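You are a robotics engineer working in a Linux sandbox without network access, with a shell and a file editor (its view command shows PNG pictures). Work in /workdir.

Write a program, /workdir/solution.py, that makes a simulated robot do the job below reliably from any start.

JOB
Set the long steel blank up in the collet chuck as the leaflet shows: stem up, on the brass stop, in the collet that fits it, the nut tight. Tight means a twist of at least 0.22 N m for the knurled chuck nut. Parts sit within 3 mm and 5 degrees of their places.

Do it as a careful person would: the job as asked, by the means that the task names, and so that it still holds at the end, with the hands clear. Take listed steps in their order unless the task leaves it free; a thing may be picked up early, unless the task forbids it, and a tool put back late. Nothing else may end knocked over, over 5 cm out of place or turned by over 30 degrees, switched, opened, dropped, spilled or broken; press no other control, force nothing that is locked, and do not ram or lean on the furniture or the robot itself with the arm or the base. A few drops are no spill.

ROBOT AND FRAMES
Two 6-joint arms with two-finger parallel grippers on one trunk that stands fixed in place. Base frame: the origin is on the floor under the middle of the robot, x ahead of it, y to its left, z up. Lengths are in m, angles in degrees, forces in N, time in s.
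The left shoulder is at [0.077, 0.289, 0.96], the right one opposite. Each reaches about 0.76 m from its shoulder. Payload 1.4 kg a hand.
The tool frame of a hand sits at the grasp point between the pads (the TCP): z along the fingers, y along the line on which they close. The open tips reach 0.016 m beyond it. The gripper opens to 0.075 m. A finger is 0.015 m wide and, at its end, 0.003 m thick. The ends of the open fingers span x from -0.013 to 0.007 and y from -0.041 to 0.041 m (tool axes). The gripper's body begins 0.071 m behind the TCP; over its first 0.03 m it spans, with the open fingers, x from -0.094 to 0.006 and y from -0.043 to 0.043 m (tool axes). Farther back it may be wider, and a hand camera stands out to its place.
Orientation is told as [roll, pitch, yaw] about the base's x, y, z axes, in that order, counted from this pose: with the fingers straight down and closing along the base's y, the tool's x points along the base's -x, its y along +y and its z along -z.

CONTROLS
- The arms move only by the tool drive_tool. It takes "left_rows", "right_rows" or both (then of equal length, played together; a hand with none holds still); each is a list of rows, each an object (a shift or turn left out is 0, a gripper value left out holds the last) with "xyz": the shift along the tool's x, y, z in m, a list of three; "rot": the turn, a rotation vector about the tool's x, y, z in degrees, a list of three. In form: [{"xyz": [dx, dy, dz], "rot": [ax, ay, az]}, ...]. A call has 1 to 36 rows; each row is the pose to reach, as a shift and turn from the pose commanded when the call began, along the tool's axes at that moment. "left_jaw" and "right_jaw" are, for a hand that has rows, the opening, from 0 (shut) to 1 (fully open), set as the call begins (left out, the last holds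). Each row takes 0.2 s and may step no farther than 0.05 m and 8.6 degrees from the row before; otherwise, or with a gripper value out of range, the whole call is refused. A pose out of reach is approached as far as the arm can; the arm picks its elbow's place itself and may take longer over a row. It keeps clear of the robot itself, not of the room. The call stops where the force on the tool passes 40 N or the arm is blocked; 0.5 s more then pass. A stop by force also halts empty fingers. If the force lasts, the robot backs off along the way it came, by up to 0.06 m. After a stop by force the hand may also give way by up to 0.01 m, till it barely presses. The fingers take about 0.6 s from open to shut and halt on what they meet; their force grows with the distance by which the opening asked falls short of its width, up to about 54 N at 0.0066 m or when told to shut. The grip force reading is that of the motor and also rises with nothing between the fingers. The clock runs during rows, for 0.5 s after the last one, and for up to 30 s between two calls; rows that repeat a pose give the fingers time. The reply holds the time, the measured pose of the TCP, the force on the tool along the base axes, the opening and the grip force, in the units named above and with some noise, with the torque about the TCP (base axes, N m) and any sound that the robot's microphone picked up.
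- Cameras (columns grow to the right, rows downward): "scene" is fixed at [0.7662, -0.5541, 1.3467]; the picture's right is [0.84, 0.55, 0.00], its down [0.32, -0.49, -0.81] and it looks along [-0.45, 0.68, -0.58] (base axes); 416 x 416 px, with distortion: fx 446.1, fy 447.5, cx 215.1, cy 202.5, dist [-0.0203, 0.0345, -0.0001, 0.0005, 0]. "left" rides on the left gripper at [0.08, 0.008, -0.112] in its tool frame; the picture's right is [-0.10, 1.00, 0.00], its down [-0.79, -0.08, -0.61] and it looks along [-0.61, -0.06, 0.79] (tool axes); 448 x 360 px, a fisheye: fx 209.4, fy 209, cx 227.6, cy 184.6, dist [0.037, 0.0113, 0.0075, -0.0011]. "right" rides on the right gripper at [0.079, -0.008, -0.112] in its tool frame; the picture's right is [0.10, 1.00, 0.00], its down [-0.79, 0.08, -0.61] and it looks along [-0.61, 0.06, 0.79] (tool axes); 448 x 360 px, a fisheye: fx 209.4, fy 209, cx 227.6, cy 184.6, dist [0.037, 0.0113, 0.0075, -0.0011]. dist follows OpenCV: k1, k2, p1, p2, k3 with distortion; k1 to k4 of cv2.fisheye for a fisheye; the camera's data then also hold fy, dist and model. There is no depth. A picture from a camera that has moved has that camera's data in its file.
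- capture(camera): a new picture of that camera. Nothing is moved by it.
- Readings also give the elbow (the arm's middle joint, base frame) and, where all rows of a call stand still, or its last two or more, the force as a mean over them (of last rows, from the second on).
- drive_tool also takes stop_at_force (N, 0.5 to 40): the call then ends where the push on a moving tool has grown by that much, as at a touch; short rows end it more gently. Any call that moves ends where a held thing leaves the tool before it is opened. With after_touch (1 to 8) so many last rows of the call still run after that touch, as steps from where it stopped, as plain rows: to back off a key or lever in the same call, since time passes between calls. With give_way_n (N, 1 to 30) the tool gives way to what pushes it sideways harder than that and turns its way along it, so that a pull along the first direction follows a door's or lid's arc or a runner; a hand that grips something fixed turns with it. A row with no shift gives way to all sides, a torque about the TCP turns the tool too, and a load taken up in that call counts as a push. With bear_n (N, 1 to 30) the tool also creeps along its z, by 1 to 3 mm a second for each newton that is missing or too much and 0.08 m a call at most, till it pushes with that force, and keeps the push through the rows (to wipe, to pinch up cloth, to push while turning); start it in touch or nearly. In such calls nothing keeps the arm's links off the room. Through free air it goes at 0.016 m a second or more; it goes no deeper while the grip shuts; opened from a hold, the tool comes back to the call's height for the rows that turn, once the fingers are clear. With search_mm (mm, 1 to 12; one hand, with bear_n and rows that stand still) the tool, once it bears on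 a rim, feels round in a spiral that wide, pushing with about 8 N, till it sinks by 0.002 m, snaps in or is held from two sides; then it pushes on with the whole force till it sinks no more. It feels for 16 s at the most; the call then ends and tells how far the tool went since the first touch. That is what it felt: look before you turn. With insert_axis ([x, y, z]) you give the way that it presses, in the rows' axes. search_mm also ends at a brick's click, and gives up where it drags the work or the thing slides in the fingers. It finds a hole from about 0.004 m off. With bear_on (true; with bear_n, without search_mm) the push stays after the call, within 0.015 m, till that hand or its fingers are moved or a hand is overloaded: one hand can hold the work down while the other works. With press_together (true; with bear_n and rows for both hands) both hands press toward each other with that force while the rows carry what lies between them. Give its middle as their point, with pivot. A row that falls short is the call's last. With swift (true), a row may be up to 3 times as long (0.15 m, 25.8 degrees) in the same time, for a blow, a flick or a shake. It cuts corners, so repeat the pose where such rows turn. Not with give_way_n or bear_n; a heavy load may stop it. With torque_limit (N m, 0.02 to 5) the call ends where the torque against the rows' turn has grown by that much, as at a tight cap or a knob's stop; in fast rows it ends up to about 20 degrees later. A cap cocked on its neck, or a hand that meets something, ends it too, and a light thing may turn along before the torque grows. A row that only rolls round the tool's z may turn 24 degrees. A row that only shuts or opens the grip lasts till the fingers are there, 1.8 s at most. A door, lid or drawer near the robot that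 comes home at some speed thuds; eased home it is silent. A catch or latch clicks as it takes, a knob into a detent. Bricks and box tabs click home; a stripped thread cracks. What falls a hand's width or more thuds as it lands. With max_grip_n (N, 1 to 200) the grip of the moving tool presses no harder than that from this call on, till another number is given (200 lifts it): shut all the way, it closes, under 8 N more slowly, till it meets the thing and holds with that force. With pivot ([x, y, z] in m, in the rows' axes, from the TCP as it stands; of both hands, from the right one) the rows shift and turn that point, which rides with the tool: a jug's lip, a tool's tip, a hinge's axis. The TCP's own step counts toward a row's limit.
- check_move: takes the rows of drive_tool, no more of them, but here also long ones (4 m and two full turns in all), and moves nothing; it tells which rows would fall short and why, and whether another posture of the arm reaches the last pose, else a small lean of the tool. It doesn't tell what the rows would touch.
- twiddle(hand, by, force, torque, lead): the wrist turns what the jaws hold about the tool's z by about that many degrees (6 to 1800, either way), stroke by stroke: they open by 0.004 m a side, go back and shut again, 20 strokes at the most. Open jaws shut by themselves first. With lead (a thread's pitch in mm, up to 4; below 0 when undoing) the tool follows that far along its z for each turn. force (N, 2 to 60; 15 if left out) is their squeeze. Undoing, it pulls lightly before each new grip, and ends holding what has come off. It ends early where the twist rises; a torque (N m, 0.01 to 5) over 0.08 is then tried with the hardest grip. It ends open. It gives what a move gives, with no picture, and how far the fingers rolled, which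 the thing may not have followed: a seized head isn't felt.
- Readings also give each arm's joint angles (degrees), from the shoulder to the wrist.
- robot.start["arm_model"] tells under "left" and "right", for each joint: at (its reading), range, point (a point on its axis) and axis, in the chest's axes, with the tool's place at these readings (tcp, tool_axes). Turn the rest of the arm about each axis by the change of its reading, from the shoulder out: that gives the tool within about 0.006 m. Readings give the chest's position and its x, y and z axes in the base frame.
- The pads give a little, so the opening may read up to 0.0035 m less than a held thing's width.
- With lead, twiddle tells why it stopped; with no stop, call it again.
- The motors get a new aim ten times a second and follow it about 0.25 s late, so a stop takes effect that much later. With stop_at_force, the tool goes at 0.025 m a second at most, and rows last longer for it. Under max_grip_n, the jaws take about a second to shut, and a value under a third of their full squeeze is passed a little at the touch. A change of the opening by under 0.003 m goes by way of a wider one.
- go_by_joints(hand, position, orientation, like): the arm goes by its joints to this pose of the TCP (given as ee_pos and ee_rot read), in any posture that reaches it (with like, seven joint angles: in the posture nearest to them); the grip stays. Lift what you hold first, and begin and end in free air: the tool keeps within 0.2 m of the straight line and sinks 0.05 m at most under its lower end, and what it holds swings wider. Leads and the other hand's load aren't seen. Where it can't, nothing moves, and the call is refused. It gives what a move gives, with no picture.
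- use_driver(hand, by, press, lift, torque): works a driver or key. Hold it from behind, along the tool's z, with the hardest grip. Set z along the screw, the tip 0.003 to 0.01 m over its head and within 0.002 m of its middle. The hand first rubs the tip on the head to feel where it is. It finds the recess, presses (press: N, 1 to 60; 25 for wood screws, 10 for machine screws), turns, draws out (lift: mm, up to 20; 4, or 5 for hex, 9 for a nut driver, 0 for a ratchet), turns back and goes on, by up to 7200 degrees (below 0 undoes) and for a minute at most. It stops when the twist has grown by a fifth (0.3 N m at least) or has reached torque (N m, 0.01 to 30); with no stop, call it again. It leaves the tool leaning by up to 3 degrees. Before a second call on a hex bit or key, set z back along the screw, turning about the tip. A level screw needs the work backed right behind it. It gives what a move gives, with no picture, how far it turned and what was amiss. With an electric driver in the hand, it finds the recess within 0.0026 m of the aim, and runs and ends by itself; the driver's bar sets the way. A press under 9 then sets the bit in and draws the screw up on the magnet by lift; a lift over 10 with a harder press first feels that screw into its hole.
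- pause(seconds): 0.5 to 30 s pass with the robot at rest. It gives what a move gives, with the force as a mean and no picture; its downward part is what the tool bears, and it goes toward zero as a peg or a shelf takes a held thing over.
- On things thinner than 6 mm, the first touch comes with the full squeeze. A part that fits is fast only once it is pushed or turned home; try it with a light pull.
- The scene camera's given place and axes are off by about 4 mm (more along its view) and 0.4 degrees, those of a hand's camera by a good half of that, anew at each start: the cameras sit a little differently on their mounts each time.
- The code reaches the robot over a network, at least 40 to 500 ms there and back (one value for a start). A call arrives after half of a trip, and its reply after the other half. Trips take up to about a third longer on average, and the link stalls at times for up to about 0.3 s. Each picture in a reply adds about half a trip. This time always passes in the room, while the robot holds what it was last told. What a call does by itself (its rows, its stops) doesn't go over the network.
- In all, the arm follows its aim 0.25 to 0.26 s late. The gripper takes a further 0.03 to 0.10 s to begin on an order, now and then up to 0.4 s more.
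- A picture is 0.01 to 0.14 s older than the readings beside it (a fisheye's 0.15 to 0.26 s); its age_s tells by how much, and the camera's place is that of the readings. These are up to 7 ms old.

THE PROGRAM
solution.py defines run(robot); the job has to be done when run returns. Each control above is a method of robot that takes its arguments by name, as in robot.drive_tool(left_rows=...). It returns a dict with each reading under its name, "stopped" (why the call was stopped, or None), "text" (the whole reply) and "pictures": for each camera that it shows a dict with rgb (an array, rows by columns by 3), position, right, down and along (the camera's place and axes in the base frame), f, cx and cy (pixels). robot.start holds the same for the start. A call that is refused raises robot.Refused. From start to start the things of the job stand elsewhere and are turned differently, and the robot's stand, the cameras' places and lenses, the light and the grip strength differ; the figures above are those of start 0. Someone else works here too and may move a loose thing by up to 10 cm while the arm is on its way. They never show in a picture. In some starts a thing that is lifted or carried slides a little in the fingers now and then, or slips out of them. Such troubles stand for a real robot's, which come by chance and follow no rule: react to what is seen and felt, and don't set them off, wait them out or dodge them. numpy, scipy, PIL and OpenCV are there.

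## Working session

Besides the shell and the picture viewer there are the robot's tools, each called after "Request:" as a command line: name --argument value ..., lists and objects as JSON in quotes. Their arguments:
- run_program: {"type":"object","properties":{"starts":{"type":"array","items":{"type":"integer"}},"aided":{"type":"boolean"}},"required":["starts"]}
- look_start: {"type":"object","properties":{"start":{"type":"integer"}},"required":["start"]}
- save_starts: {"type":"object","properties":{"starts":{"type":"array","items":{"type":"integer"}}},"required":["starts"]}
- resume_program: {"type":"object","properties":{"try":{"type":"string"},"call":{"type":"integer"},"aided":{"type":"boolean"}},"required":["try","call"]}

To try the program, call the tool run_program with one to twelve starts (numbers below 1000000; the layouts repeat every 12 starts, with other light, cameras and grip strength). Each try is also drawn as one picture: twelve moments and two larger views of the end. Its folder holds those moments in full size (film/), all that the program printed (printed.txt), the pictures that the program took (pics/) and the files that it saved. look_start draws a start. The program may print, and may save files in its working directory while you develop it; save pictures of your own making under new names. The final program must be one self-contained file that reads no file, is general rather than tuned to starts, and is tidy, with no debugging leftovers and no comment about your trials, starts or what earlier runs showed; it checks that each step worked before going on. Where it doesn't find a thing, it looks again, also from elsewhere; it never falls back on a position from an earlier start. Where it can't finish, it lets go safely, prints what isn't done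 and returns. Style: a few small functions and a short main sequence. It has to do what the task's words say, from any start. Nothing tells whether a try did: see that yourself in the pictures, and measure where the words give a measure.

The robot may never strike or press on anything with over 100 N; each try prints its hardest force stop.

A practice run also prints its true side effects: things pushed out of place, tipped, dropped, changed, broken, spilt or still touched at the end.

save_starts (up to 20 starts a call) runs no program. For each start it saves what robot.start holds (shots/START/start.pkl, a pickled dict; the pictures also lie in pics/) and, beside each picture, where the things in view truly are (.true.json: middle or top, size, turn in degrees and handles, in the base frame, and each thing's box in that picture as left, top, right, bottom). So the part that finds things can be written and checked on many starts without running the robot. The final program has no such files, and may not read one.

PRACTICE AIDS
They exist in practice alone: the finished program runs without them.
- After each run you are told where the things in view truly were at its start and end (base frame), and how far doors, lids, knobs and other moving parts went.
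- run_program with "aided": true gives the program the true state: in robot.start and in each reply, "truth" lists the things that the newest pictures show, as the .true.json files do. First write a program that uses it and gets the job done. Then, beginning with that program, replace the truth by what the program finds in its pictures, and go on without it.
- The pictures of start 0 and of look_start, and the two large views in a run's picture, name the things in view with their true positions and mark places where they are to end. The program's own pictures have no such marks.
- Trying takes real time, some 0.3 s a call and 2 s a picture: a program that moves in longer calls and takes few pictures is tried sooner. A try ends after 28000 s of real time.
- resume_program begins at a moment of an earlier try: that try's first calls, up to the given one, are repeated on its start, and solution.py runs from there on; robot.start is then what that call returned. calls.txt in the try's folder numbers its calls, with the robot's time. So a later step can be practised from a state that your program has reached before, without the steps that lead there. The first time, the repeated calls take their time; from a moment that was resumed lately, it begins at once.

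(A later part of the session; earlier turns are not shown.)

View /workdir/v/m.png

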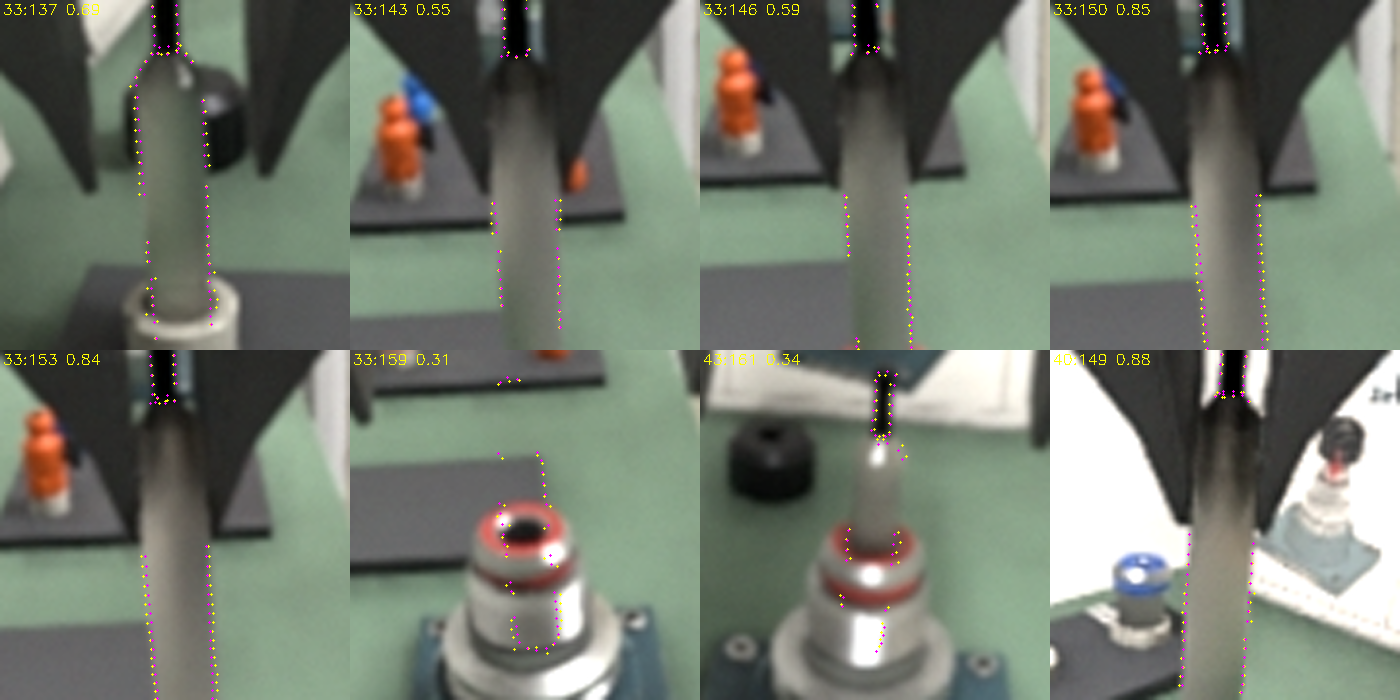

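```bash
cd /workdir/dev; wc p1.py p2.py p3.py p4.py dbg.py; cat p1.py
```

```text
  304  1899 13156 p1.py
  410  2952 22338 p2.py
  291  2114 16426 p3.py
  382  2355 18016 p4.py
   54   383  3504 dbg.py
 1441  9703 73440 total
"""Set the long steel blank up in the collet chuck: brass stop, collet, blank, nut."""
from itertools import product

import cv2
import numpy as np
from numpy.linalg import inv, norm
from scipy.spatial.transform import Rotation

MM, DEG = 0.001, np.pi / 180
X, Y, Z = np.eye(3)
BENCH, BOARD, MOUTH = 0.72, 0.01, 0.076


class Trouble(Exception):
    """A step did not work."""


class Lost(Trouble):
    """A part is no longer where it was."""


# ---------------------------------------------------------------- geometry

def pose(shift=(0, 0, 0), turn=(0, 0, 0)):
    """The 4 x 4 pose with this shift and this rotation vector."""
    frame = np.eye(4)
    frame[:3, :3], frame[:3, 3] = cv2.Rodrigues(np.array(turn, float))[0], shift
    return frame


def rotvec(frame):
    return Rotation.from_matrix(frame[:3, :3]).as_rotvec()


def placed(frame, points):
    return np.asarray(points) @ frame[:3, :3].T + frame[:3, 3]


def unit(vectors):
    return vectors / (norm(vectors, axis=-1, keepdims=True) + 1e-12)


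def heading(angle):
    return np.stack([np.cos(angle), np.sin(angle), 0 * angle], -1)


def turned_solid(*profile):
    """Points on a convex turned shape, given as (radius, height) pairs in mm."""
    return np.concatenate([r * heading(np.arange(0, 360, 7.5) * DEG) + z * Z for r, z in profile]) * MM


DOWN = pose(turn=np.pi * Y)


def hand_pose(point, yaw, lean):
    """Fingers down at the point, leaning forward by `lean` and closing on a level line."""
    return pose(point, yaw * Z) @ pose(turn=-lean * Y) @ DOWN


# ---------------------------------------------------------------- the robot's build

UPPER_ARM, FOREARM, WRIST_DROP, HAND = 0.264, np.array([-0.06, 0, 0.245]), 0.074, np.array([0.044, 0, 0.1663])
STRAIGHT = np.arctan2(-FOREARM[0], FOREARM[2])
JOINT_RANGE = np.array([[-100, -60, 24, -88, -88, -118], [100, 118, 170, 88, 88, 118]]) * DEG
JAW = 0.075
FINGER = np.array([[-57, 1.9, -43.6], [-6.5, 0, 15.5], [5.7, 0, 15.2], [6.1, 2.55, 15.6],
                   [6.1, 7.4, -11.8], [7.5, 25.5, -58.8]]) * MM


def links(sign, q):
    """The frames of the elbow, the wrist and the TCP at these joint angles."""
    elbow = pose([0.06, 0.3 * sign, 0.96], q[0] * Z) @ pose(0.02 * X, q[1] * Y) @ pose(UPPER_ARM * Z, q[2] * Y)
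    wrist = elbow @ pose(FOREARM, (q[3] - np.pi) * Y)
    return elbow, wrist, wrist @ pose(-WRIST_DROP * Z, q[4] * X) @ pose(turn=q[5] * Z) @ DOWN @ pose(HAND)


def joints(sign, tcp):
    """The joint angles for a pose of the TCP; out of reach, the elbow comes out straight."""
    x, y, z = placed(tcp, -HAND) - [0.06, 0.3 * sign, 0.96]
    swing = np.arctan2(y, x)
    rest = pose(turn=-swing * Z) @ tcp @ DOWN
    pitch = np.arctan2(rest[0, 2], rest[2, 2])
    out, up = np.hypot(x, y) - 0.02 + WRIST_DROP * np.sin(pitch), z + WRIST_DROP * np.cos(pitch)
    fore = norm(FOREARM)
    bend = np.arccos(np.clip((out ** 2 + up ** 2 - UPPER_ARM ** 2 - fore ** 2) / (2 * UPPER_ARM * fore), -1, 1))
    shoulder = np.arctan2(out, up) - np.arctan2(fore * np.sin(bend), UPPER_ARM + fore * np.cos(bend))
    elbow = bend + STRAIGHT
    return np.array([swing, shoulder, elbow, pitch + np.pi - shoulder - elbow,
                     -np.arcsin(rest[1, 2]), np.arctan2(rest[1, 0], rest[1, 1])])


def joint_room(q):
    """How far the joints are from their limits; a millimetre of reach that is left counts as a degree."""
    reach = (UPPER_ARM + norm(FOREARM)) * (1 - np.cos((q[2] - STRAIGHT) / 2)) - 0.002
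    return min((q - JOINT_RANGE[0]).min(), (JOINT_RANGE[1] - q).min(), reach / MM * DEG)


def body_room(tcp):
    """How far the hand and its camera are from the robot's shoulders and the plate under them."""
    x, y, z = placed(tcp, [[0.087, 0, -0.121], [-0.01, 0.05, -0.08], [-0.01, -0.05, -0.08], [-0.07, 0, -0.15]]).T
    return np.minimum(np.maximum(x - 0.185, z - 0.925), np.maximum(np.hypot(x - 0.06, abs(y) - 0.3) - 0.085, z - 1.08)).min()


# ---------------------------------------------------------------- estimation

class Belief:
    """A Kalman filter over named quantities: the errors of the arms and the places of things."""

    def __init__(self):
        self.mean, self.cov, self.slots = np.zeros(0), np.zeros((0, 0)), {}

    def __getitem__(self, name):
        return self.mean[self.slots[name]]

    def __contains__(self, name):
        return name in self.slots

    def spread(self, name):
        return self.cov[np.ix_(self.slots[name], self.slots[name])]

    def put(self, name, mean, sigma):
        """Start a quantity afresh."""
        if name not in self:
            self.slots[name] = len(self.mean) + np.arange(len(mean))
            self.mean, self.cov = np.pad(self.mean, (0, len(mean))), np.pad(self.cov, (0, len(mean)))
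        self.loosen(name, sigma, keep=0)
        self.mean[self.slots[name]] = mean

    def loosen(self, name, sigma, keep=1):
        """Scale a quantity by `keep` and let it drift by `sigma`."""
        at, scale = self.slots[name], np.ones(len(self.mean))
        scale[at] = keep
        self.mean, self.cov = self.mean * scale, self.cov * np.outer(scale, scale)
        self.cov[at, at] += np.square(sigma)

    def update(self, names, misfit, trust=1):
        """Take in measurements. misfit() gives a row for each, in sigmas; outliers lose their weight."""
        at = np.concatenate([self.slots[name] for name in names])
        prior = self.mean.copy()
        for tolerance in (60, 20, 8, 4, 3, 3):
            miss, slopes = misfit(), []
            for i in at:
                self.mean[i] += 1e-6
                slopes.append((misfit() - miss) / 1e-6)
                self.mean[i] -= 1e-6
            weight = trust / np.sqrt(1 + (miss ** 2).sum(1, keepdims=True) / tolerance ** 2)
            slope = (slopes * weight).reshape(len(at), -1).T
            spread = self.cov[:, at] @ slope.T
            gain = spread @ inv(slope @ spread[at] + np.eye(miss.size))
            self.mean = prior + gain @ (slope @ (self.mean - prior)[at] - (miss * weight).ravel())
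        self.cov = self.cov - gain @ spread.T
        self.cov = (self.cov + self.cov.T) / 2


# ---------------------------------------------------------------- pictures

BRIGHT, RED, YELLOW, BLUE = np.float32([[0.7, 0.3, 0], [1, -0.7, -0.3], [0.8, 0.2, -1], [-0.8, -0.2, 1]])
ANY_TINT = np.transpose([BRIGHT, RED])


def is_green(r, g, b):
    return (g > 1.08 * r) & (g > 1.08 * b) & (g > 30)


def is_teal(r, g, b):
    return (b > 1.17 * r) & (g > 1.1 * r) & (b > 0.98 * g) & (b < 1.35 * g)


def is_white(r, g, b):
    return (r > 115) & (g < 1.08 * r)


def is_steel(r, g, b):
    return (r > 75) & (g < 1.08 * r) & (b > 0.8 * r)


def is_brass(r, g, b):
    return (r > 1.4 * b) & (g > 1.4 * b) & (g > 0.65 * r)


def is_red(r, g, b):
    return (r > 1.12 * g) & (r - g > 3.5 * (g - b)) & (r > 1.15 * b) & (r > 60)


def is_black(r, g, b):
    return (r < 64) & (g < 60) & (g < 1.12 * r + 5)


def is_grey(r, g, b):
    return (r < 115) & (g < 1.06 * r) & (b < 1.25 * r)


def is_plastic(r, g, b):
    return (r > 1.6 * g) & (g > 1.4 * b) | (b > 1.8 * r) & (b > 1.4 * g)


class View:
    """A picture, balanced on the green of the bench, and the way from places to its pixels."""

    def __init__(self, picture, arm=None):
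        self.lens, self.arm = picture, arm
        self.given = np.eye(4)
        self.given[:3] = np.transpose([picture[key] for key in ("right", "down", "along", "position")])
        rgb = np.float32(picture["rgb"])
        r, g, b = cv2.split(cv2.blur(rgb, (5, 5)) + 4)
        bench = rgb[(g * g > 1.25 * r * b) & (g > 35)]
        self.rgb = rgb * np.float32([95, 112, 95]) / np.median(bench, 0) if len(bench) > 500 else rgb
        self.open = cv2.erode(np.uint8(r + g + b > 18), np.ones((3, 3)), borderValue=0)
        if arm:
            self.q, self.width = arm.q, arm.width
            self.open = cv2.circle(self.open * 0, (round(picture["cx"]), round(picture["cy"])), 238, 1, -1)
            for piece in arm.pieces():
                corners = cv2.convexHull(np.int32(self.pixels(piece, arm.mount()).round()))
                cv2.fillConvexPoly(self.open, corners, 0)
            self.open = cv2.erode(self.open, np.ones((3, 3)), borderValue=0)

    def hand(self):
        return self.arm.tcp(self.q)

    def camera(self):
        return self.hand() @ self.arm.mount() if self.arm else self.given

    def pixels(self, points, camera=None):
        x, y, z = np.moveaxis(placed(inv(self.camera() if camera is None else camera), points), -1, 0)
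        lens, radius = self.lens, np.hypot(x, y) + 1e-9
        fisheye = lens.get("model") == "fisheye"
        ideal = np.arctan2(radius, z) if fisheye else radius / np.maximum(z, 0.01)
        terms = enumerate(lens.get("dist", [])[:4 if fisheye else 2], 1)
        scale = ideal * (1 + sum(k * ideal ** (2 * n) for n, k in terms)) / radius
        return np.stack([lens["cx"] + lens["f"] * x * scale, lens["cy"] + lens.get("fy", lens["f"]) * y * scale], -1)

    def at(self, pixels):
        """The colours at an array of pixels; NaN where the camera sees nothing or its own hand."""
        table = np.resize(np.float32(pixels), (pixels.size // 512 + 1, 256, 2))
        colours = cv2.remap(self.rgb, table, None, cv2.INTER_CUBIC)
        colours[cv2.remap(self.open, table, None, cv2.INTER_NEAREST) == 0] = np.nan
        return np.resize(colours, (*pixels.shape[:-1], 3))

    def tone(self, tint, pixels, floor=20):
        """How much of a tint there is at these pixels; with a low floor, shade only adds a constant."""
        return np.log((np.maximum(self.at(pixels), 0) + floor) / (80 + floor)) @ tint * (80 + floor)

    def colours(self, points):
        return np.moveaxis(self.at(self.pixels(points)) + 4, -1, 0)

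    def shows(self, test, points):
        return test(*self.colours(points))


def grid(centre, half, step):
    ticks = np.arange(-round(half / step), round(half / step) + 1) * step
    return centre + ticks[:, None, None] * X + ticks[None, :, None] * Y


def share(mask, inner, outer, step):
    """For each cell of a grid, the share of the ring round it in which the mask holds."""
    radius = norm(grid(0, outer, step), axis=2)
    ring = np.float32((radius >= inner) & (radius <= outer))
    return cv2.filter2D(np.float32(mask), -1, ring / ring.sum(), borderType=cv2.BORDER_CONSTANT)


def summit(before, top, after):
    """Where the parabola through three evenly spaced values has its top."""
    return np.clip(0.5 * (before - after) / np.minimum(before - 2 * top + after, -1e-6), -1, 1)


# name: tint, inner and outer radius, darkness of the middle, height
RINGS = {"chuck": (BRIGHT, 2.0 * MM, 4.9 * MM, 0.9, BENCH + 12.5 * MM),
         "yellow ring": (YELLOW, 5 * MM, 10.7 * MM, 0, BENCH + 46.3 * MM),
         "blue ring": (BLUE, 4 * MM, 10.7 * MM, 0, BENCH + 46.3 * MM),
         "collet seat": (BRIGHT, 10.2 * MM, 13.7 * MM, 0, BENCH + 17.7 * MM),
         "stop seat": (BRIGHT, 8.5 * MM, 12.2 * MM, 0, BENCH + 14.9 * MM)}
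BOLTS = np.array([[-41, -32.5, 0], [41, -32.5, 0], [41, 32.5, 0], [-41, 32.5, 0]]) * MM


def ring_matches(view, name, centre, reach, step=0.5 * MM):
    """Where, near a place, the view shows a level ring of this kind: (likeness, place), the best first."""
    tint, inner, outer, dark, height = RINGS[name]
    radius = norm(grid(0, outer + 2.5 * MM, step), axis=2)
    disc = np.float32(radius <= outer + 2.2 * MM)
    ring = np.float32((1 + dark) * np.tanh((radius - inner) / (0.9 * MM)) - np.tanh((radius - outer) / (0.9 * MM)))
    ring = (ring - np.average(ring, weights=disc)) * disc
    places = grid(np.r_[centre[:2], height], reach + outer + 2.5 * MM, step)
    patch = view.tone(tint, view.pixels(places))
    hidden, patch = np.float32(np.isnan(patch)), np.nan_to_num(patch)
    fit, total, squares, hidden = (cv2.matchTemplate(a, b, cv2.TM_CCORR) for a, b in
                                   ((patch, ring), (patch, disc), (patch ** 2, disc), (hidden, disc)))
    like = fit / norm(ring) / np.sqrt(abs(squares - total ** 2 / disc.sum()) + 25 * disc.sum())
    peaks = (like == cv2.dilate(like, np.ones((7, 7)))) & (like > 0.6) & (hidden < 0.5)
    found = [(like[i, j], places[i + len(disc) // 2, j + len(disc) // 2]
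              + step * (summit(*like[i - 1:i + 2, j]) * X + summit(*like[i, j - 1:j + 2]) * Y))
             for i, j in np.argwhere(peaks[1:-1, 1:-1]) + 1]
    return sorted(found, key=lambda match: -match[0])


def steepest(image, pixels, normals, reach):
    """The steepest fall of an image along each normal, or of a colour image the steepest change: place, steepness."""
    steps = np.arange(-reach - 1.5, reach + 1.51, 0.5)
    profile = image(pixels[:, None] + steps[:, None] * normals[:, None])
    fall = profile[:, :-4] + profile[:, 1:-3] - profile[:, 3:-1] - profile[:, 4:]
    fall = (fall if fall.ndim == 2 else norm(fall, axis=2)) / 3
    rows, best = np.arange(len(fall)), np.nan_to_num(fall[:, 1:-1]).argmax(1) + 1
    offset = steps[best + 2] + 0.5 * summit(fall[rows, best - 1], fall[rows, best], fall[rows, best + 1])
    return pixels + np.nan_to_num(offset)[:, None] * normals, np.where(abs(offset) < reach, fall[rows, best], 0)
```

```bash
cd /workdir/dev; cat p2.py
```

```text
# ---------------------------------------------------------------- arms

OUT_OF_REACH = "out of reach"


def row_count(move, shift, turn):
    return int(max(norm(move[:3, 3]) / shift, norm(rotvec(move)) / turn)) + 1


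class Arm:
    """An arm. Its poses are the true ones: the readings, corrected by the errors learnt from pictures."""

    PLAY = np.array([0.07, 0.06, 0.06, 0.1, 0.1, 0.12]) * DEG
    BACKLASH = 0.127 * DEG

    def __init__(self, robot, belief, side):
        self.robot, self.belief, self.side, self.sign = robot, belief, side, 1 if side == "left" else -1
        self.shoulder = np.array([0.06, 0.3 * self.sign, 0.96])
        self.errors = [side + kind for kind in (" offsets", " sag", " play", " mount", " shoulder")]
        sigmas = (np.array([1.2, 1.8, 1.5, 2.5, 2.5, 2.5]) * DEG, np.full(3, 0.2 * DEG), self.PLAY,
                  np.array([2.2, 1.5, 2.4, 3, 3, 3]) * MM, np.array([6, 6, 2]) * MM)
        for name, sigma in zip(self.errors, sigmas):
            belief.put(name, 0 * sigma, sigma)
        self.q = self.shortfall = np.zeros(6)
        self.note(robot.start)
        self.given_mount = inv(self.reading) @ View(robot.start["pictures"][side]).given
        self.seen_at, self.sightings, self.calibrated, self.held = self.q, 0, False, None

    def note(self, reply, swings=()):
        """Keep the readings of a reply. The first joint trails its motor, which came by way of `swings`."""
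        turn = Rotation.from_euler("xyz", reply[self.side + "_ee_rot"], degrees=True).as_rotvec()
        self.reading = pose(reply[self.side + "_ee_pos"], turn) @ DOWN
        q, swing = joints(self.sign, self.reading), self.q[0]
        for motor in [motor for motor in swings if abs(motor - q[0]) > 0.5 * DEG] + [q[0]]:
            swing = np.clip(swing, motor - self.BACKLASH, motor + self.BACKLASH)
        self.q, self.width = np.r_[swing, q[1:]], reply[self.side + "_grip_width"]
        self.force = np.array(reply.get(self.side + "_mean force", reply[self.side + "_contact_force"]))
        self.torque = np.array(reply[self.side + "_wrist_torque"])
        return reply["stopped"] or OUT_OF_REACH * (OUT_OF_REACH in reply["text"])

    def error(self, q):
        """How far the joints truly are from these readings: offsets, play, and sag and slack under gravity."""
        offsets, sag, play = (self.belief[name] for name in self.errors[:3])
        levers = np.sin(np.cumsum(q[1:4]))
        slack = self.BACKLASH * np.tanh([14 * levers[2], -6 * q[4]])
        return offsets + play + np.r_[0, (sag + 0.33 * DEG) * levers, 0, 0] + np.r_[0, 0, 0, slack, 0]

    def tcp(self, q=None):
        q = self.q if q is None else q
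        return pose(self.belief[self.errors[4]]) @ links(self.sign, q + self.error(q))[2]

    def readings_at(self, tcp):
        q = joints(self.sign, pose(-self.belief[self.errors[4]]) @ tcp)
        return q - self.error(q - self.error(q))

    def room(self, tcp):
        """How far the joints are from their limits at a pose; a millimetre from the robot's body counts as a degree."""
        q = self.readings_at(tcp)
        return min(joint_room(q), joint_room(q + self.error(q)) + 6 * DEG, body_room(tcp) / MM * DEG)

    def mount(self):
        shift, turn = self.belief[self.errors[3]].reshape(2, 3)
        return pose(shift) @ self.given_mount @ pose(turn=turn)

    def pieces(self):
        """The convex pieces of the hand that its camera sees, in the tool frame."""
        finger = np.r_[FINGER, [[0.007, 0.025, -0.073], [-0.08, 0, -0.073]]] + self.width / 2 * Y
        body = [[x, y * side, z] for x, y, z in ((0.006, 0.06, -0.068), (-0.03, 0.06, -0.058), (-0.01, 0.03, -0.14))
                for side in (-1, 0, 1)]
        return [finger[1:5], finger[1:5] * [1, -1, 1], finger[[0, 1, 4, 5, 6, 7]],
                finger[[0, 1, 4, 5, 6, 7]] * [1, -1, 1], np.array(body)]

    def spheres(self, tcp, width):
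        """Spheres (x, y, z, radius) that cover the arm's end, its load and its camera's line of sight."""
        elbow, wrist, _ = links(self.sign, joints(self.sign, tcp))
        finger = np.array([[3, 1, 13, 3], [-4, 1, 13, 3], [3, 2, 3, 4], [-13, 2, 3, 4], [2, 3, -10, 5], [-23, 3, -10, 5],
                           [0, 6, -25, 7], [-34, 6, -25, 7], [-4, 10, -43, 10], [-45, 10, -43, 10],
                           [-7, 13, -64, 15], [-33, 13, -64, 15], [-59, 13, -64, 15], [-84, 13, -64, 15]]) * MM
        finger[:, 1] += width / 2
        body = np.array([[x, y, -80, 20] for x in (-14, -44, -76) for y in (-26, 0, 26)]
                        + [[x, 4 * self.sign, -120, 12] for x in (5, 25, 45, 65)]
                        + [[-44, 0, -120, 34], [-44, 0, -165, 38], [87, 8 * self.sign, -121, 20]]
                        + [[x, x / 10 * self.sign, -1.4 * x, 3] for x in (26, 42, 58)]) * MM
        spheres = np.r_[finger, finger * [1, -1, 1, 1], body]
        if self.held:
            spheres = np.r_[spheres, np.c_[placed(self.held.anchor, self.held.rim_spheres), np.full(12, 0.004)]]
        spheres[:, :3] = placed(tcp, spheres[:, :3])
        forearm = np.linspace(elbow[:3, 3], wrist[:3, 3], 4)
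        return np.r_[spheres, np.c_[np.r_[forearm, placed(wrist, [[0.065, 0, -WRIST_DROP]])], np.full(5, 0.05)]]

    def drive(self, poses, width=None, **options):
        """Go through these poses; tell why the move was stopped, if it was."""
        way = np.array([self.q + self.shortfall])
        for q in map(self.readings_at, poses):
            count = row_count(inv(links(self.sign, way[-1])[2]) @ links(self.sign, q)[2], 0.04, 8 * DEG)
            way = np.r_[way, np.linspace(way[-1], q, count + 1)[1:]][:37]
        steps = [inv(links(self.sign, way[0])[2]) @ links(self.sign, q)[2] for q in way[1:]]
        rows = [{"xyz": step[:3, 3].tolist(), "rot": (rotvec(step) / DEG).tolist()} for step in steps]
        if width is not None:
            options[self.side + "_jaw"] = float(np.clip(width / JAW, 0, 1))
        stopped = self.note(self.robot.drive_tool(**{self.side + "_rows": rows}, **options), way[:, 0])
        behind = np.r_[(way[-1] - self.q)[:5], 0]
        self.shortfall = behind * (not stopped and abs(behind).max() > 1.8 * DEG)
        self.check_grip(stopped)
        return stopped

    def check_grip(self, stopped=""):
        if self.held and (self.width < 1.3 * self.held.radius or "left the tool" in stopped):
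            part = self.let_go()
            part.fallen = True
            raise Lost(f"the {part.name} slipped out of the fingers")

    def let_go(self):
        """Open the fingers from what they hold."""
        part, self.held = self.held, None
        part.put(part.frame(), LOOSE)
        self.drive([self.tcp()] * 2, 2 * part.radius + 0.012)
        return part

    def line(self, goal, step):
        """The poses on the straight way to a goal."""
        start = self.tcp()
        way = inv(start) @ goal
        count = min(row_count(way, step, 6 * DEG), 30)
        return [start @ pose(way[:3, 3] * t, rotvec(way) * t) for t in np.linspace(0, 1, count + 1)[1:]]

    def ascent(self, tcp):
        """The poses above a pose, 2 cm apart, drawn in toward the shoulder where the reach asks for it."""
        way, inward = [tcp], -heading(self.readings_at(tcp)[0])
        for lift in np.arange(0.01, BENCH + 0.28 - tcp[2, 3], 0.01):
            tries = [pose(0.01 * Z + back * inward) @ way[-1] for back in (0, 0.004, 0.008, 0.013, 0.021) if back < lift]
            raised = max(tries, key=lambda raised: round(min(self.room(raised) / DEG, 7)))
            way.append(raised if self.room(raised) > min(self.room(tcp) - DEG, 5 * DEG) else way[-1])
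        return way[::2]

    def view(self):
        """A new picture from this hand, at rest."""
        self.note(self.robot.pause(seconds=0.5))
        self.check_grip()
        keep = np.exp(-abs(self.q - self.seen_at).max() / (30 * DEG) - 0.06)
        self.belief.loosen(self.errors[2], self.PLAY * np.sqrt(1 - keep ** 2), keep)
        self.seen_at = self.q
        return View(self.robot.capture(camera=self.side)["pictures"][self.side], self)


# ---------------------------------------------------------------- the bench

class Bench:
    """What is known of the bench: its landmarks, the parts and what stands in the way."""

    def __init__(self, robot):
        self.robot, self.belief = robot, Belief()
        self.arms = [Arm(robot, self.belief, side) for side in ("left", "right")]
        self.views, self.posts, self.loose = [], {}, make_parts(self.belief)
        self.arm, self.leaflet = self.arms[0], None

    def chuck(self, height):
        return np.r_[self.belief["chuck"][:2], BENCH + height]

    def landmarks(self):
        marks = [("chuck", bolt) for bolt in placed(pose(self.chuck(0), self.belief["chuck"][2] * Z), BOLTS)]
        marks += [(name, self.belief[name]) for name in list(RINGS)[1:] if name in self.belief]
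        return [(name, np.r_[place[:2], RINGS[name][-1]]) for name, place in marks]

    def register(self, view, seen):
        """Correct the arm and the landmarks by the places at which a view shows landmarks {index: place}."""
        pixels = view.pixels(list(seen.values()))
        names = [self.landmarks()[i][0] for i in seen]
        view.arm.sightings += len(seen)
        sigma = np.array([[0.2 if name == "chuck" else 0.5 if "seat" in name else 0.3] for name in names])
        self.belief.update(view.arm.errors + sorted(set(names)), lambda: (
            view.pixels(np.array([place for _, place in self.landmarks()])[list(seen)]) - pixels) / sigma)

    def look(self, arm):
        """Take a picture from a hand and learn from the landmarks in it where the hand is."""
        view, matches = arm.view(), []
        reach = 0.008 if arm.calibrated else 0.012 if arm.sightings else 0.04
        for i, (name, place) in enumerate(self.landmarks()):
            sight = view.camera()[:3, 3] - place
            if sight[2] > (0.6 if "seat" in name else 0.35) * norm(sight):
                matches += [(i, found, found - place) for _, found in ring_matches(view, name, place, reach)[:1]]
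        alike = [{i: found for i, found, shift in matches if norm(shift - common) < 0.012} for _, _, common in matches]
        seen = max(alike, key=len, default={})
        if len(seen) > (0 if arm.sightings else 2):
            self.register(view, seen)
        self.views.append(view)
        return view

    def vacant(self, places):
        """Which of these places are before the leaflet and not taken by something that stands there."""
        vacant = placed(inv(self.leaflet), places)[..., 0] < 0.008
        for x, y, radius, top in sum(self.posts.values(), []):
            vacant &= (norm(places[..., :2] - [x, y], axis=-1) > radius + 0.004) | (top < BENCH + 0.02)
        return vacant

    def clearance(self, spheres, but=()):
        """The least distance of these spheres from the bench and what stands on it."""
        centres, radii = spheres[:, :3], spheres[:, 3]
        gaps = [centres[:, 2] - BENCH + np.where(radii > 0.011, -0.008, 0.015)]
        if self.leaflet is not None:
            gaps.append(-placed(inv(self.leaflet), centres)[:, 0] - 0.008 * (radii > 0.011))
        parts = {part.name: part.posts() for part in self.loose if part.anchor is not None and not part.holder}
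        for name, posts in {**self.posts, **parts}.items():
            for x, y, radius, top in posts if name not in but else ():
                beside, above = np.hypot(centres[:, 0] - x, centres[:, 1] - y) - radius, centres[:, 2] - top
                gaps.append(np.where(np.minimum(beside, above) > 0, np.hypot(beside, above), np.maximum(beside, above)))
        return (np.min(gaps, 0) - radii).min()


def route(bench, arm, goal, width):
    """The way to a goal, up, across and down, that keeps clear of things with the least lift."""
    options, ascents = [], (arm.ascent(arm.tcp()), arm.ascent(goal))
    for height, fold in [(height, 0) for height in np.arange(0.04, 0.29, 0.04)] + [(0.12, 20), (0.2, 20)]:
        up, down = (way[:1] + [tcp for tcp in way[1:] if tcp[2, 3] < BENCH + height] for way in ascents)
        ends = arm.readings_at(up[-1]), arm.readings_at(down[-1])
        count = int((abs(ends[1] - ends[0]).sum() / DEG + 3 * fold) / 7.5) + 2
        across = np.linspace(*ends, count) + np.outer(np.sin(np.linspace(0, np.pi, count)), [0, -fold, fold, 0, 0, 0]) * DEG
        way = up[1:] + [arm.tcp(q) for q in across[1:-1]] + down[::-1]
        gaps = np.array([min(bench.clearance(arm.spheres(tcp, max(width, arm.width))), 4 * body_room(tcp)) for tcp in way])
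        options.append(((np.maximum(0, 1 - gaps / 0.04) ** 4).sum() + height / 5 + fold / 400, way))
    return min(options, key=lambda option: option[0])[1]


def travel(bench, arm, goal, width=None):
    """Take a hand to a goal through free air; from where the arm falls short, the way is planned anew."""
    for _ in range(4):
        way, stopped = route(bench, arm, goal, width or 0), ""
        for first in range(0, len(way), 17):
            stopped = stopped or arm.drive(way[first:first + 17], width if first == 0 else None)
        if stopped != OUT_OF_REACH:
            break
    if stopped:
        raise Trouble(f"the arm was stopped on its way ({stopped})")


def park(bench, arm):
    travel(bench, arm, hand_pose([0.19, 0.4 * arm.sign, 1.0], 20 * DEG * arm.sign, 0))


def strain(bench, arm, tcp, width, but=(), roomy=0.02, slack=0):
    """How awkward a pose is: 0 with room to spare, infinite out of reach or in collision."""
    room = arm.room(tcp)
    gap = bench.clearance(arm.spheres(tcp, width), but) + slack if room > 0 else -1
    return np.inf if gap < 0 else max(0, 1 - room / (12 * DEG)) ** 2 + 3 * max(0, 1 - gap / roomy) ** 2


def vantage(bench, arm, point, yaw, lean, back=0.12):
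    """A pose from which the hand looks at a point, as near to this yaw and lean as it can."""
    def cost(option):
        return strain(bench, arm, option[1], JAW, roomy=0.06) + option[0]

    options = [(abs(a) / 40 + abs(b * DEG - lean) / (20 * DEG), hand_pose(point, yaw + a * DEG, b * DEG) @ pose(-back * Z))
               for a in range(-90, 91, 15) for b in range(0, 51, 10)]
    best = min(options, key=cost)
    return best[1] if cost(best) < np.inf else None


# ---------------------------------------------------------------- finding things

def chuck_candidates(views):
    """Places that look like the chuck's teal plate on the green bench, the likeliest first."""
    step = 4 * MM
    places, score = grid([0.45, 0, BENCH + 0.012], 0.64, step)[85:-75], 0
    for view in views:
        sight = view.camera()[:3, 3] - places
        teal = view.shows(is_teal, places) & (sight[..., 2] > 0.5 * norm(sight, axis=2))
        like = share(teal, 0.02, 0.046, step) * (1 - share(teal, 0.062, 0.08, step)) ** 4
        like *= share(view.shows(is_green, places), 0.06, 0.08, step)
        score = score + (0.5 * cv2.dilate(like, np.ones((15, 15))) + 0.1 * like if view.arm else like)
    for _ in range(4):
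        best = places[np.unravel_index(score.argmax(), score.shape)]
        if score.max() > 0.15:
            yield best
        score[norm(places - best, axis=2) < 0.09] = 0


def find_leaflet(views, chuck):
    """The frame of the leaflet's face, x pointing into it; its foot runs along the bench's front edge."""
    depths, best = np.arange(-0.16, 0.34, 0.003), (0.5, None)
    for angle in np.arange(-80, 81) * DEG:
        places = np.r_[chuck[:2], BENCH + 0.002] + depths[:, None, None] * heading(angle)
        places = places + np.arange(-0.2, 0.25, 0.01)[:, None] * heading(angle - np.pi / 2)
        green, white = (np.array([view.shows(test, places) for view in views]) for test in (is_green, is_white))
        foot = (green[:, :-4] & white[:, 4:]).any(0).mean(1) * (depths[2:-2] > 0.12)
        front = (~green[:, :-4] & green[:, 4:]).any(0).mean(1) * (depths[2:-2] < -0.04)
        foot = np.convolve(foot, [0.3, 0.4, 0.3], "same")
        if foot.max() + front.max() / 2 > best[0]:
            best = foot.max() + front.max() / 2, pose(places[foot.argmax() + 2, 20], angle * Z)
    return None if best[1] is None else best[1] @ pose(turn=20 * DEG * Y)


def find_bolts(view, near):
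    """The turn of the chuck's plate and the places of its bolts {index: place}, if the view shows three."""
    found = ring_matches(view, "chuck", near, 0.1, 0.6 * MM)[:14]
    best = (0, None)
    for a, b in ((a, b) for _, a in found for _, b in found if abs(norm(a - b) - 2 * BOLTS[1, 0]) < 0.01):
        turn = np.arctan2(*(b - a)[1::-1])
        corners = placed(pose(a, turn * Z), (BOLTS - BOLTS[0]) * norm(a - b) / (2 * BOLTS[1, 0]))
        bolts = {i: match for i in range(4) for match in found[::-1] if norm(match[1] - corners[i]) < 0.007}
        score = sum(like for like, _ in bolts.values())
        if len(bolts) > 2 and score > best[0] and view.shows(is_teal, grid(corners.mean(0), 0.04, 0.004)).mean() > 0.1:
            best = score, (turn, {i: bolts[i][1] for i in bolts})
    return best[1]


def fit_mount(arm, views):
    """Learn where the camera sits from the outline of the open fingers."""
    light = cv2.GaussianBlur(np.mean([view.rgb @ BRIGHT for view in views], 0), (0, 0), 0.7)
    sides = np.diff(FINGER, axis=0)
    spots = np.r_[np.linspace(0.35, 0.95, 8), 1.3, 1.6, 2.4, 2.5, 2.6, np.linspace(3.15, 3.85, 6), np.linspace(4.1, 4.7, 8)]
    along = sides[spots.astype(int)]
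    points = FINGER[spots.astype(int)] + along * (spots % 1)[:, None] + JAW / 2 * Y
    points, along = np.r_[points, points * [1, -1, 1]], np.r_[along, along * [-1, 1, -1]]

    def pixels(shift=0):
        return views[0].pixels(points + shift * along, arm.mount())

    for reach, sigma in ((9, 4), (4, 2), (2, 0.4)):
        normals = unit(pixels(0.01) - pixels()) @ [[0, -1], [1, 0]]
        image = -np.log(light + 10) if reach > 2 else -light
        found, _ = steepest(lambda at: cv2.remap(image, np.float32(at), None, cv2.INTER_CUBIC), pixels(), normals, reach)
        arm.belief.update(arm.errors[3:], lambda: ((pixels() - found) * normals).sum(1, keepdims=True) / sigma)


def bearing(arm, point):
    return np.arctan2(point[1] - 0.3 * arm.sign, point[0] - 0.06)


def sight_chuck(bench, arm, near):
    """Look for the chuck's bolts near a place; if they are there, tie this arm to them."""
    for turn, lean, aside in ((0, 0, 0.03), (40, 0, 0.03), (-40, 0, 0.03), (0, 10, -0.02)):
        point = near + aside * heading(bearing(arm, near))
        goal = vantage(bench, arm, point, bearing(arm, near) + turn * DEG, lean * DEG, 0.14)
        if goal is None:
            continue
        travel(bench, arm, goal, JAW)
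        view = arm.view()
        found = find_bolts(view, near)
        if found:
            bench.belief.put("chuck", np.r_[near[:2], found[0]], [0.015, 0.015, 0.2])
            bench.register(view, found[1])
            bench.views.append(view)
            return True
    return False


def find_rings(bench):
    """Take the coloured rings and the empty seats on the grey boards as further landmarks."""
    def is_new(view, place):
        board = np.r_[place[:2], BENCH + BOARD] + turned_solid((24, 0))
        return view.shows(is_grey, board).mean() > 0.4 and all(norm(place - mark) > 0.03 for _, mark in bench.landmarks())

    for name in [name for name in list(RINGS)[1:] if name not in bench.belief]:
        found = [(like, place) for view in bench.views[-3:]
                 for like, place in ring_matches(view, name, bench.chuck(0), 0.26, 1.3 * MM)[:4] if like > 0.75 and is_new(view, place)]
        votes = [sum(like for like, other in found if norm(other - place) < 0.005) for _, place in found]
        if max(votes, default=0) > 1.6:
            bench.belief.put(name, found[np.argmax(votes)][1][:2], 0.005)


def calibrate(bench, arm):
    """Look at the chuck and its surroundings from several sides, to learn the errors of an arm."""
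    for turn, lean, aside in ((35, 0, 0), (70, 0, 0.04), (40, 20, 0.08), (0, 35, 0), (-35, 15, 0.06), (-70, 0, 0), (0, 15, 0.08)):
        yaw = bearing(arm, bench.chuck(0)) + arm.sign * turn * DEG
        goal = vantage(bench, arm, bench.chuck(0.012) + aside * heading(yaw), yaw, lean * DEG, 0.13)
        if goal is not None:
            travel(bench, arm, goal, JAW)
            bench.look(arm)
            find_rings(bench)
    fit_mount(arm, [view for view in bench.views if view.arm is arm])
    arm.calibrated = arm.sightings > 10


def find_posts(bench):
    """Upright cylinders (x, y, radius, top) round the chuck, the spare collets and the hose parts."""
    places = grid(bench.chuck(0.035), 0.42, 0.006)
    plastic = sum(view.shows(is_plastic, places) for view in bench.views)
    seen = sum(view.shows(lambda r, g, b: r == r, places) for view in bench.views)
    hoses = []
    for place in places[(plastic > 0.7 * seen) & (seen > 1) & (placed(inv(bench.leaflet), places)[..., 0] < -0.01)]:
        if all(norm(place[:2] - post[:2]) > 0.01 for post in hoses):
            hoses.append((*place[:2], 0.012, BENCH + 0.068))
    marks = [(x, y, 0.014, z) for _, (x, y, z) in bench.landmarks()]
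    if "collet seat" in bench.belief and "blue ring" in bench.belief:
        marks.append((*2 * bench.belief["collet seat"] - bench.belief["blue ring"], 0.014, BENCH + 0.046))
    return {"hoses": hoses, "marks": marks,
            "chuck": [(*bench.chuck(0)[:2], radius, BENCH + top) for radius, top in ((0.031, 0.032), (0.023, 0.052))],
            "nose": [(*bench.chuck(0)[:2], 0.015, BENCH + MOUTH)]}


def survey(bench):
    views = [View(bench.robot.start["pictures"][arm.side], arm) for arm in bench.arms]
    for arm in bench.arms:
        park(bench, arm)
    scene = View(bench.robot.capture(camera="scene")["pictures"]["scene"])
    for near in chuck_candidates(views + [scene]):
        if bench.leaflet is None:
            bench.leaflet = find_leaflet([scene], near)
        arm = bench.arm = bench.arms[0 if near[1] > -0.02 else 1]
        bench.posts["all"] = [(*near[:2], 0.5, BENCH + 0.1)]
        if sight_chuck(bench, arm, near):
            calibrate(bench, arm)
            bench.posts = find_posts(bench)
            for part in bench.loose:
                locate(bench, bench.views, part, 0.3)
            return
        park(bench, arm)
    raise Trouble("the chuck was not found")
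```

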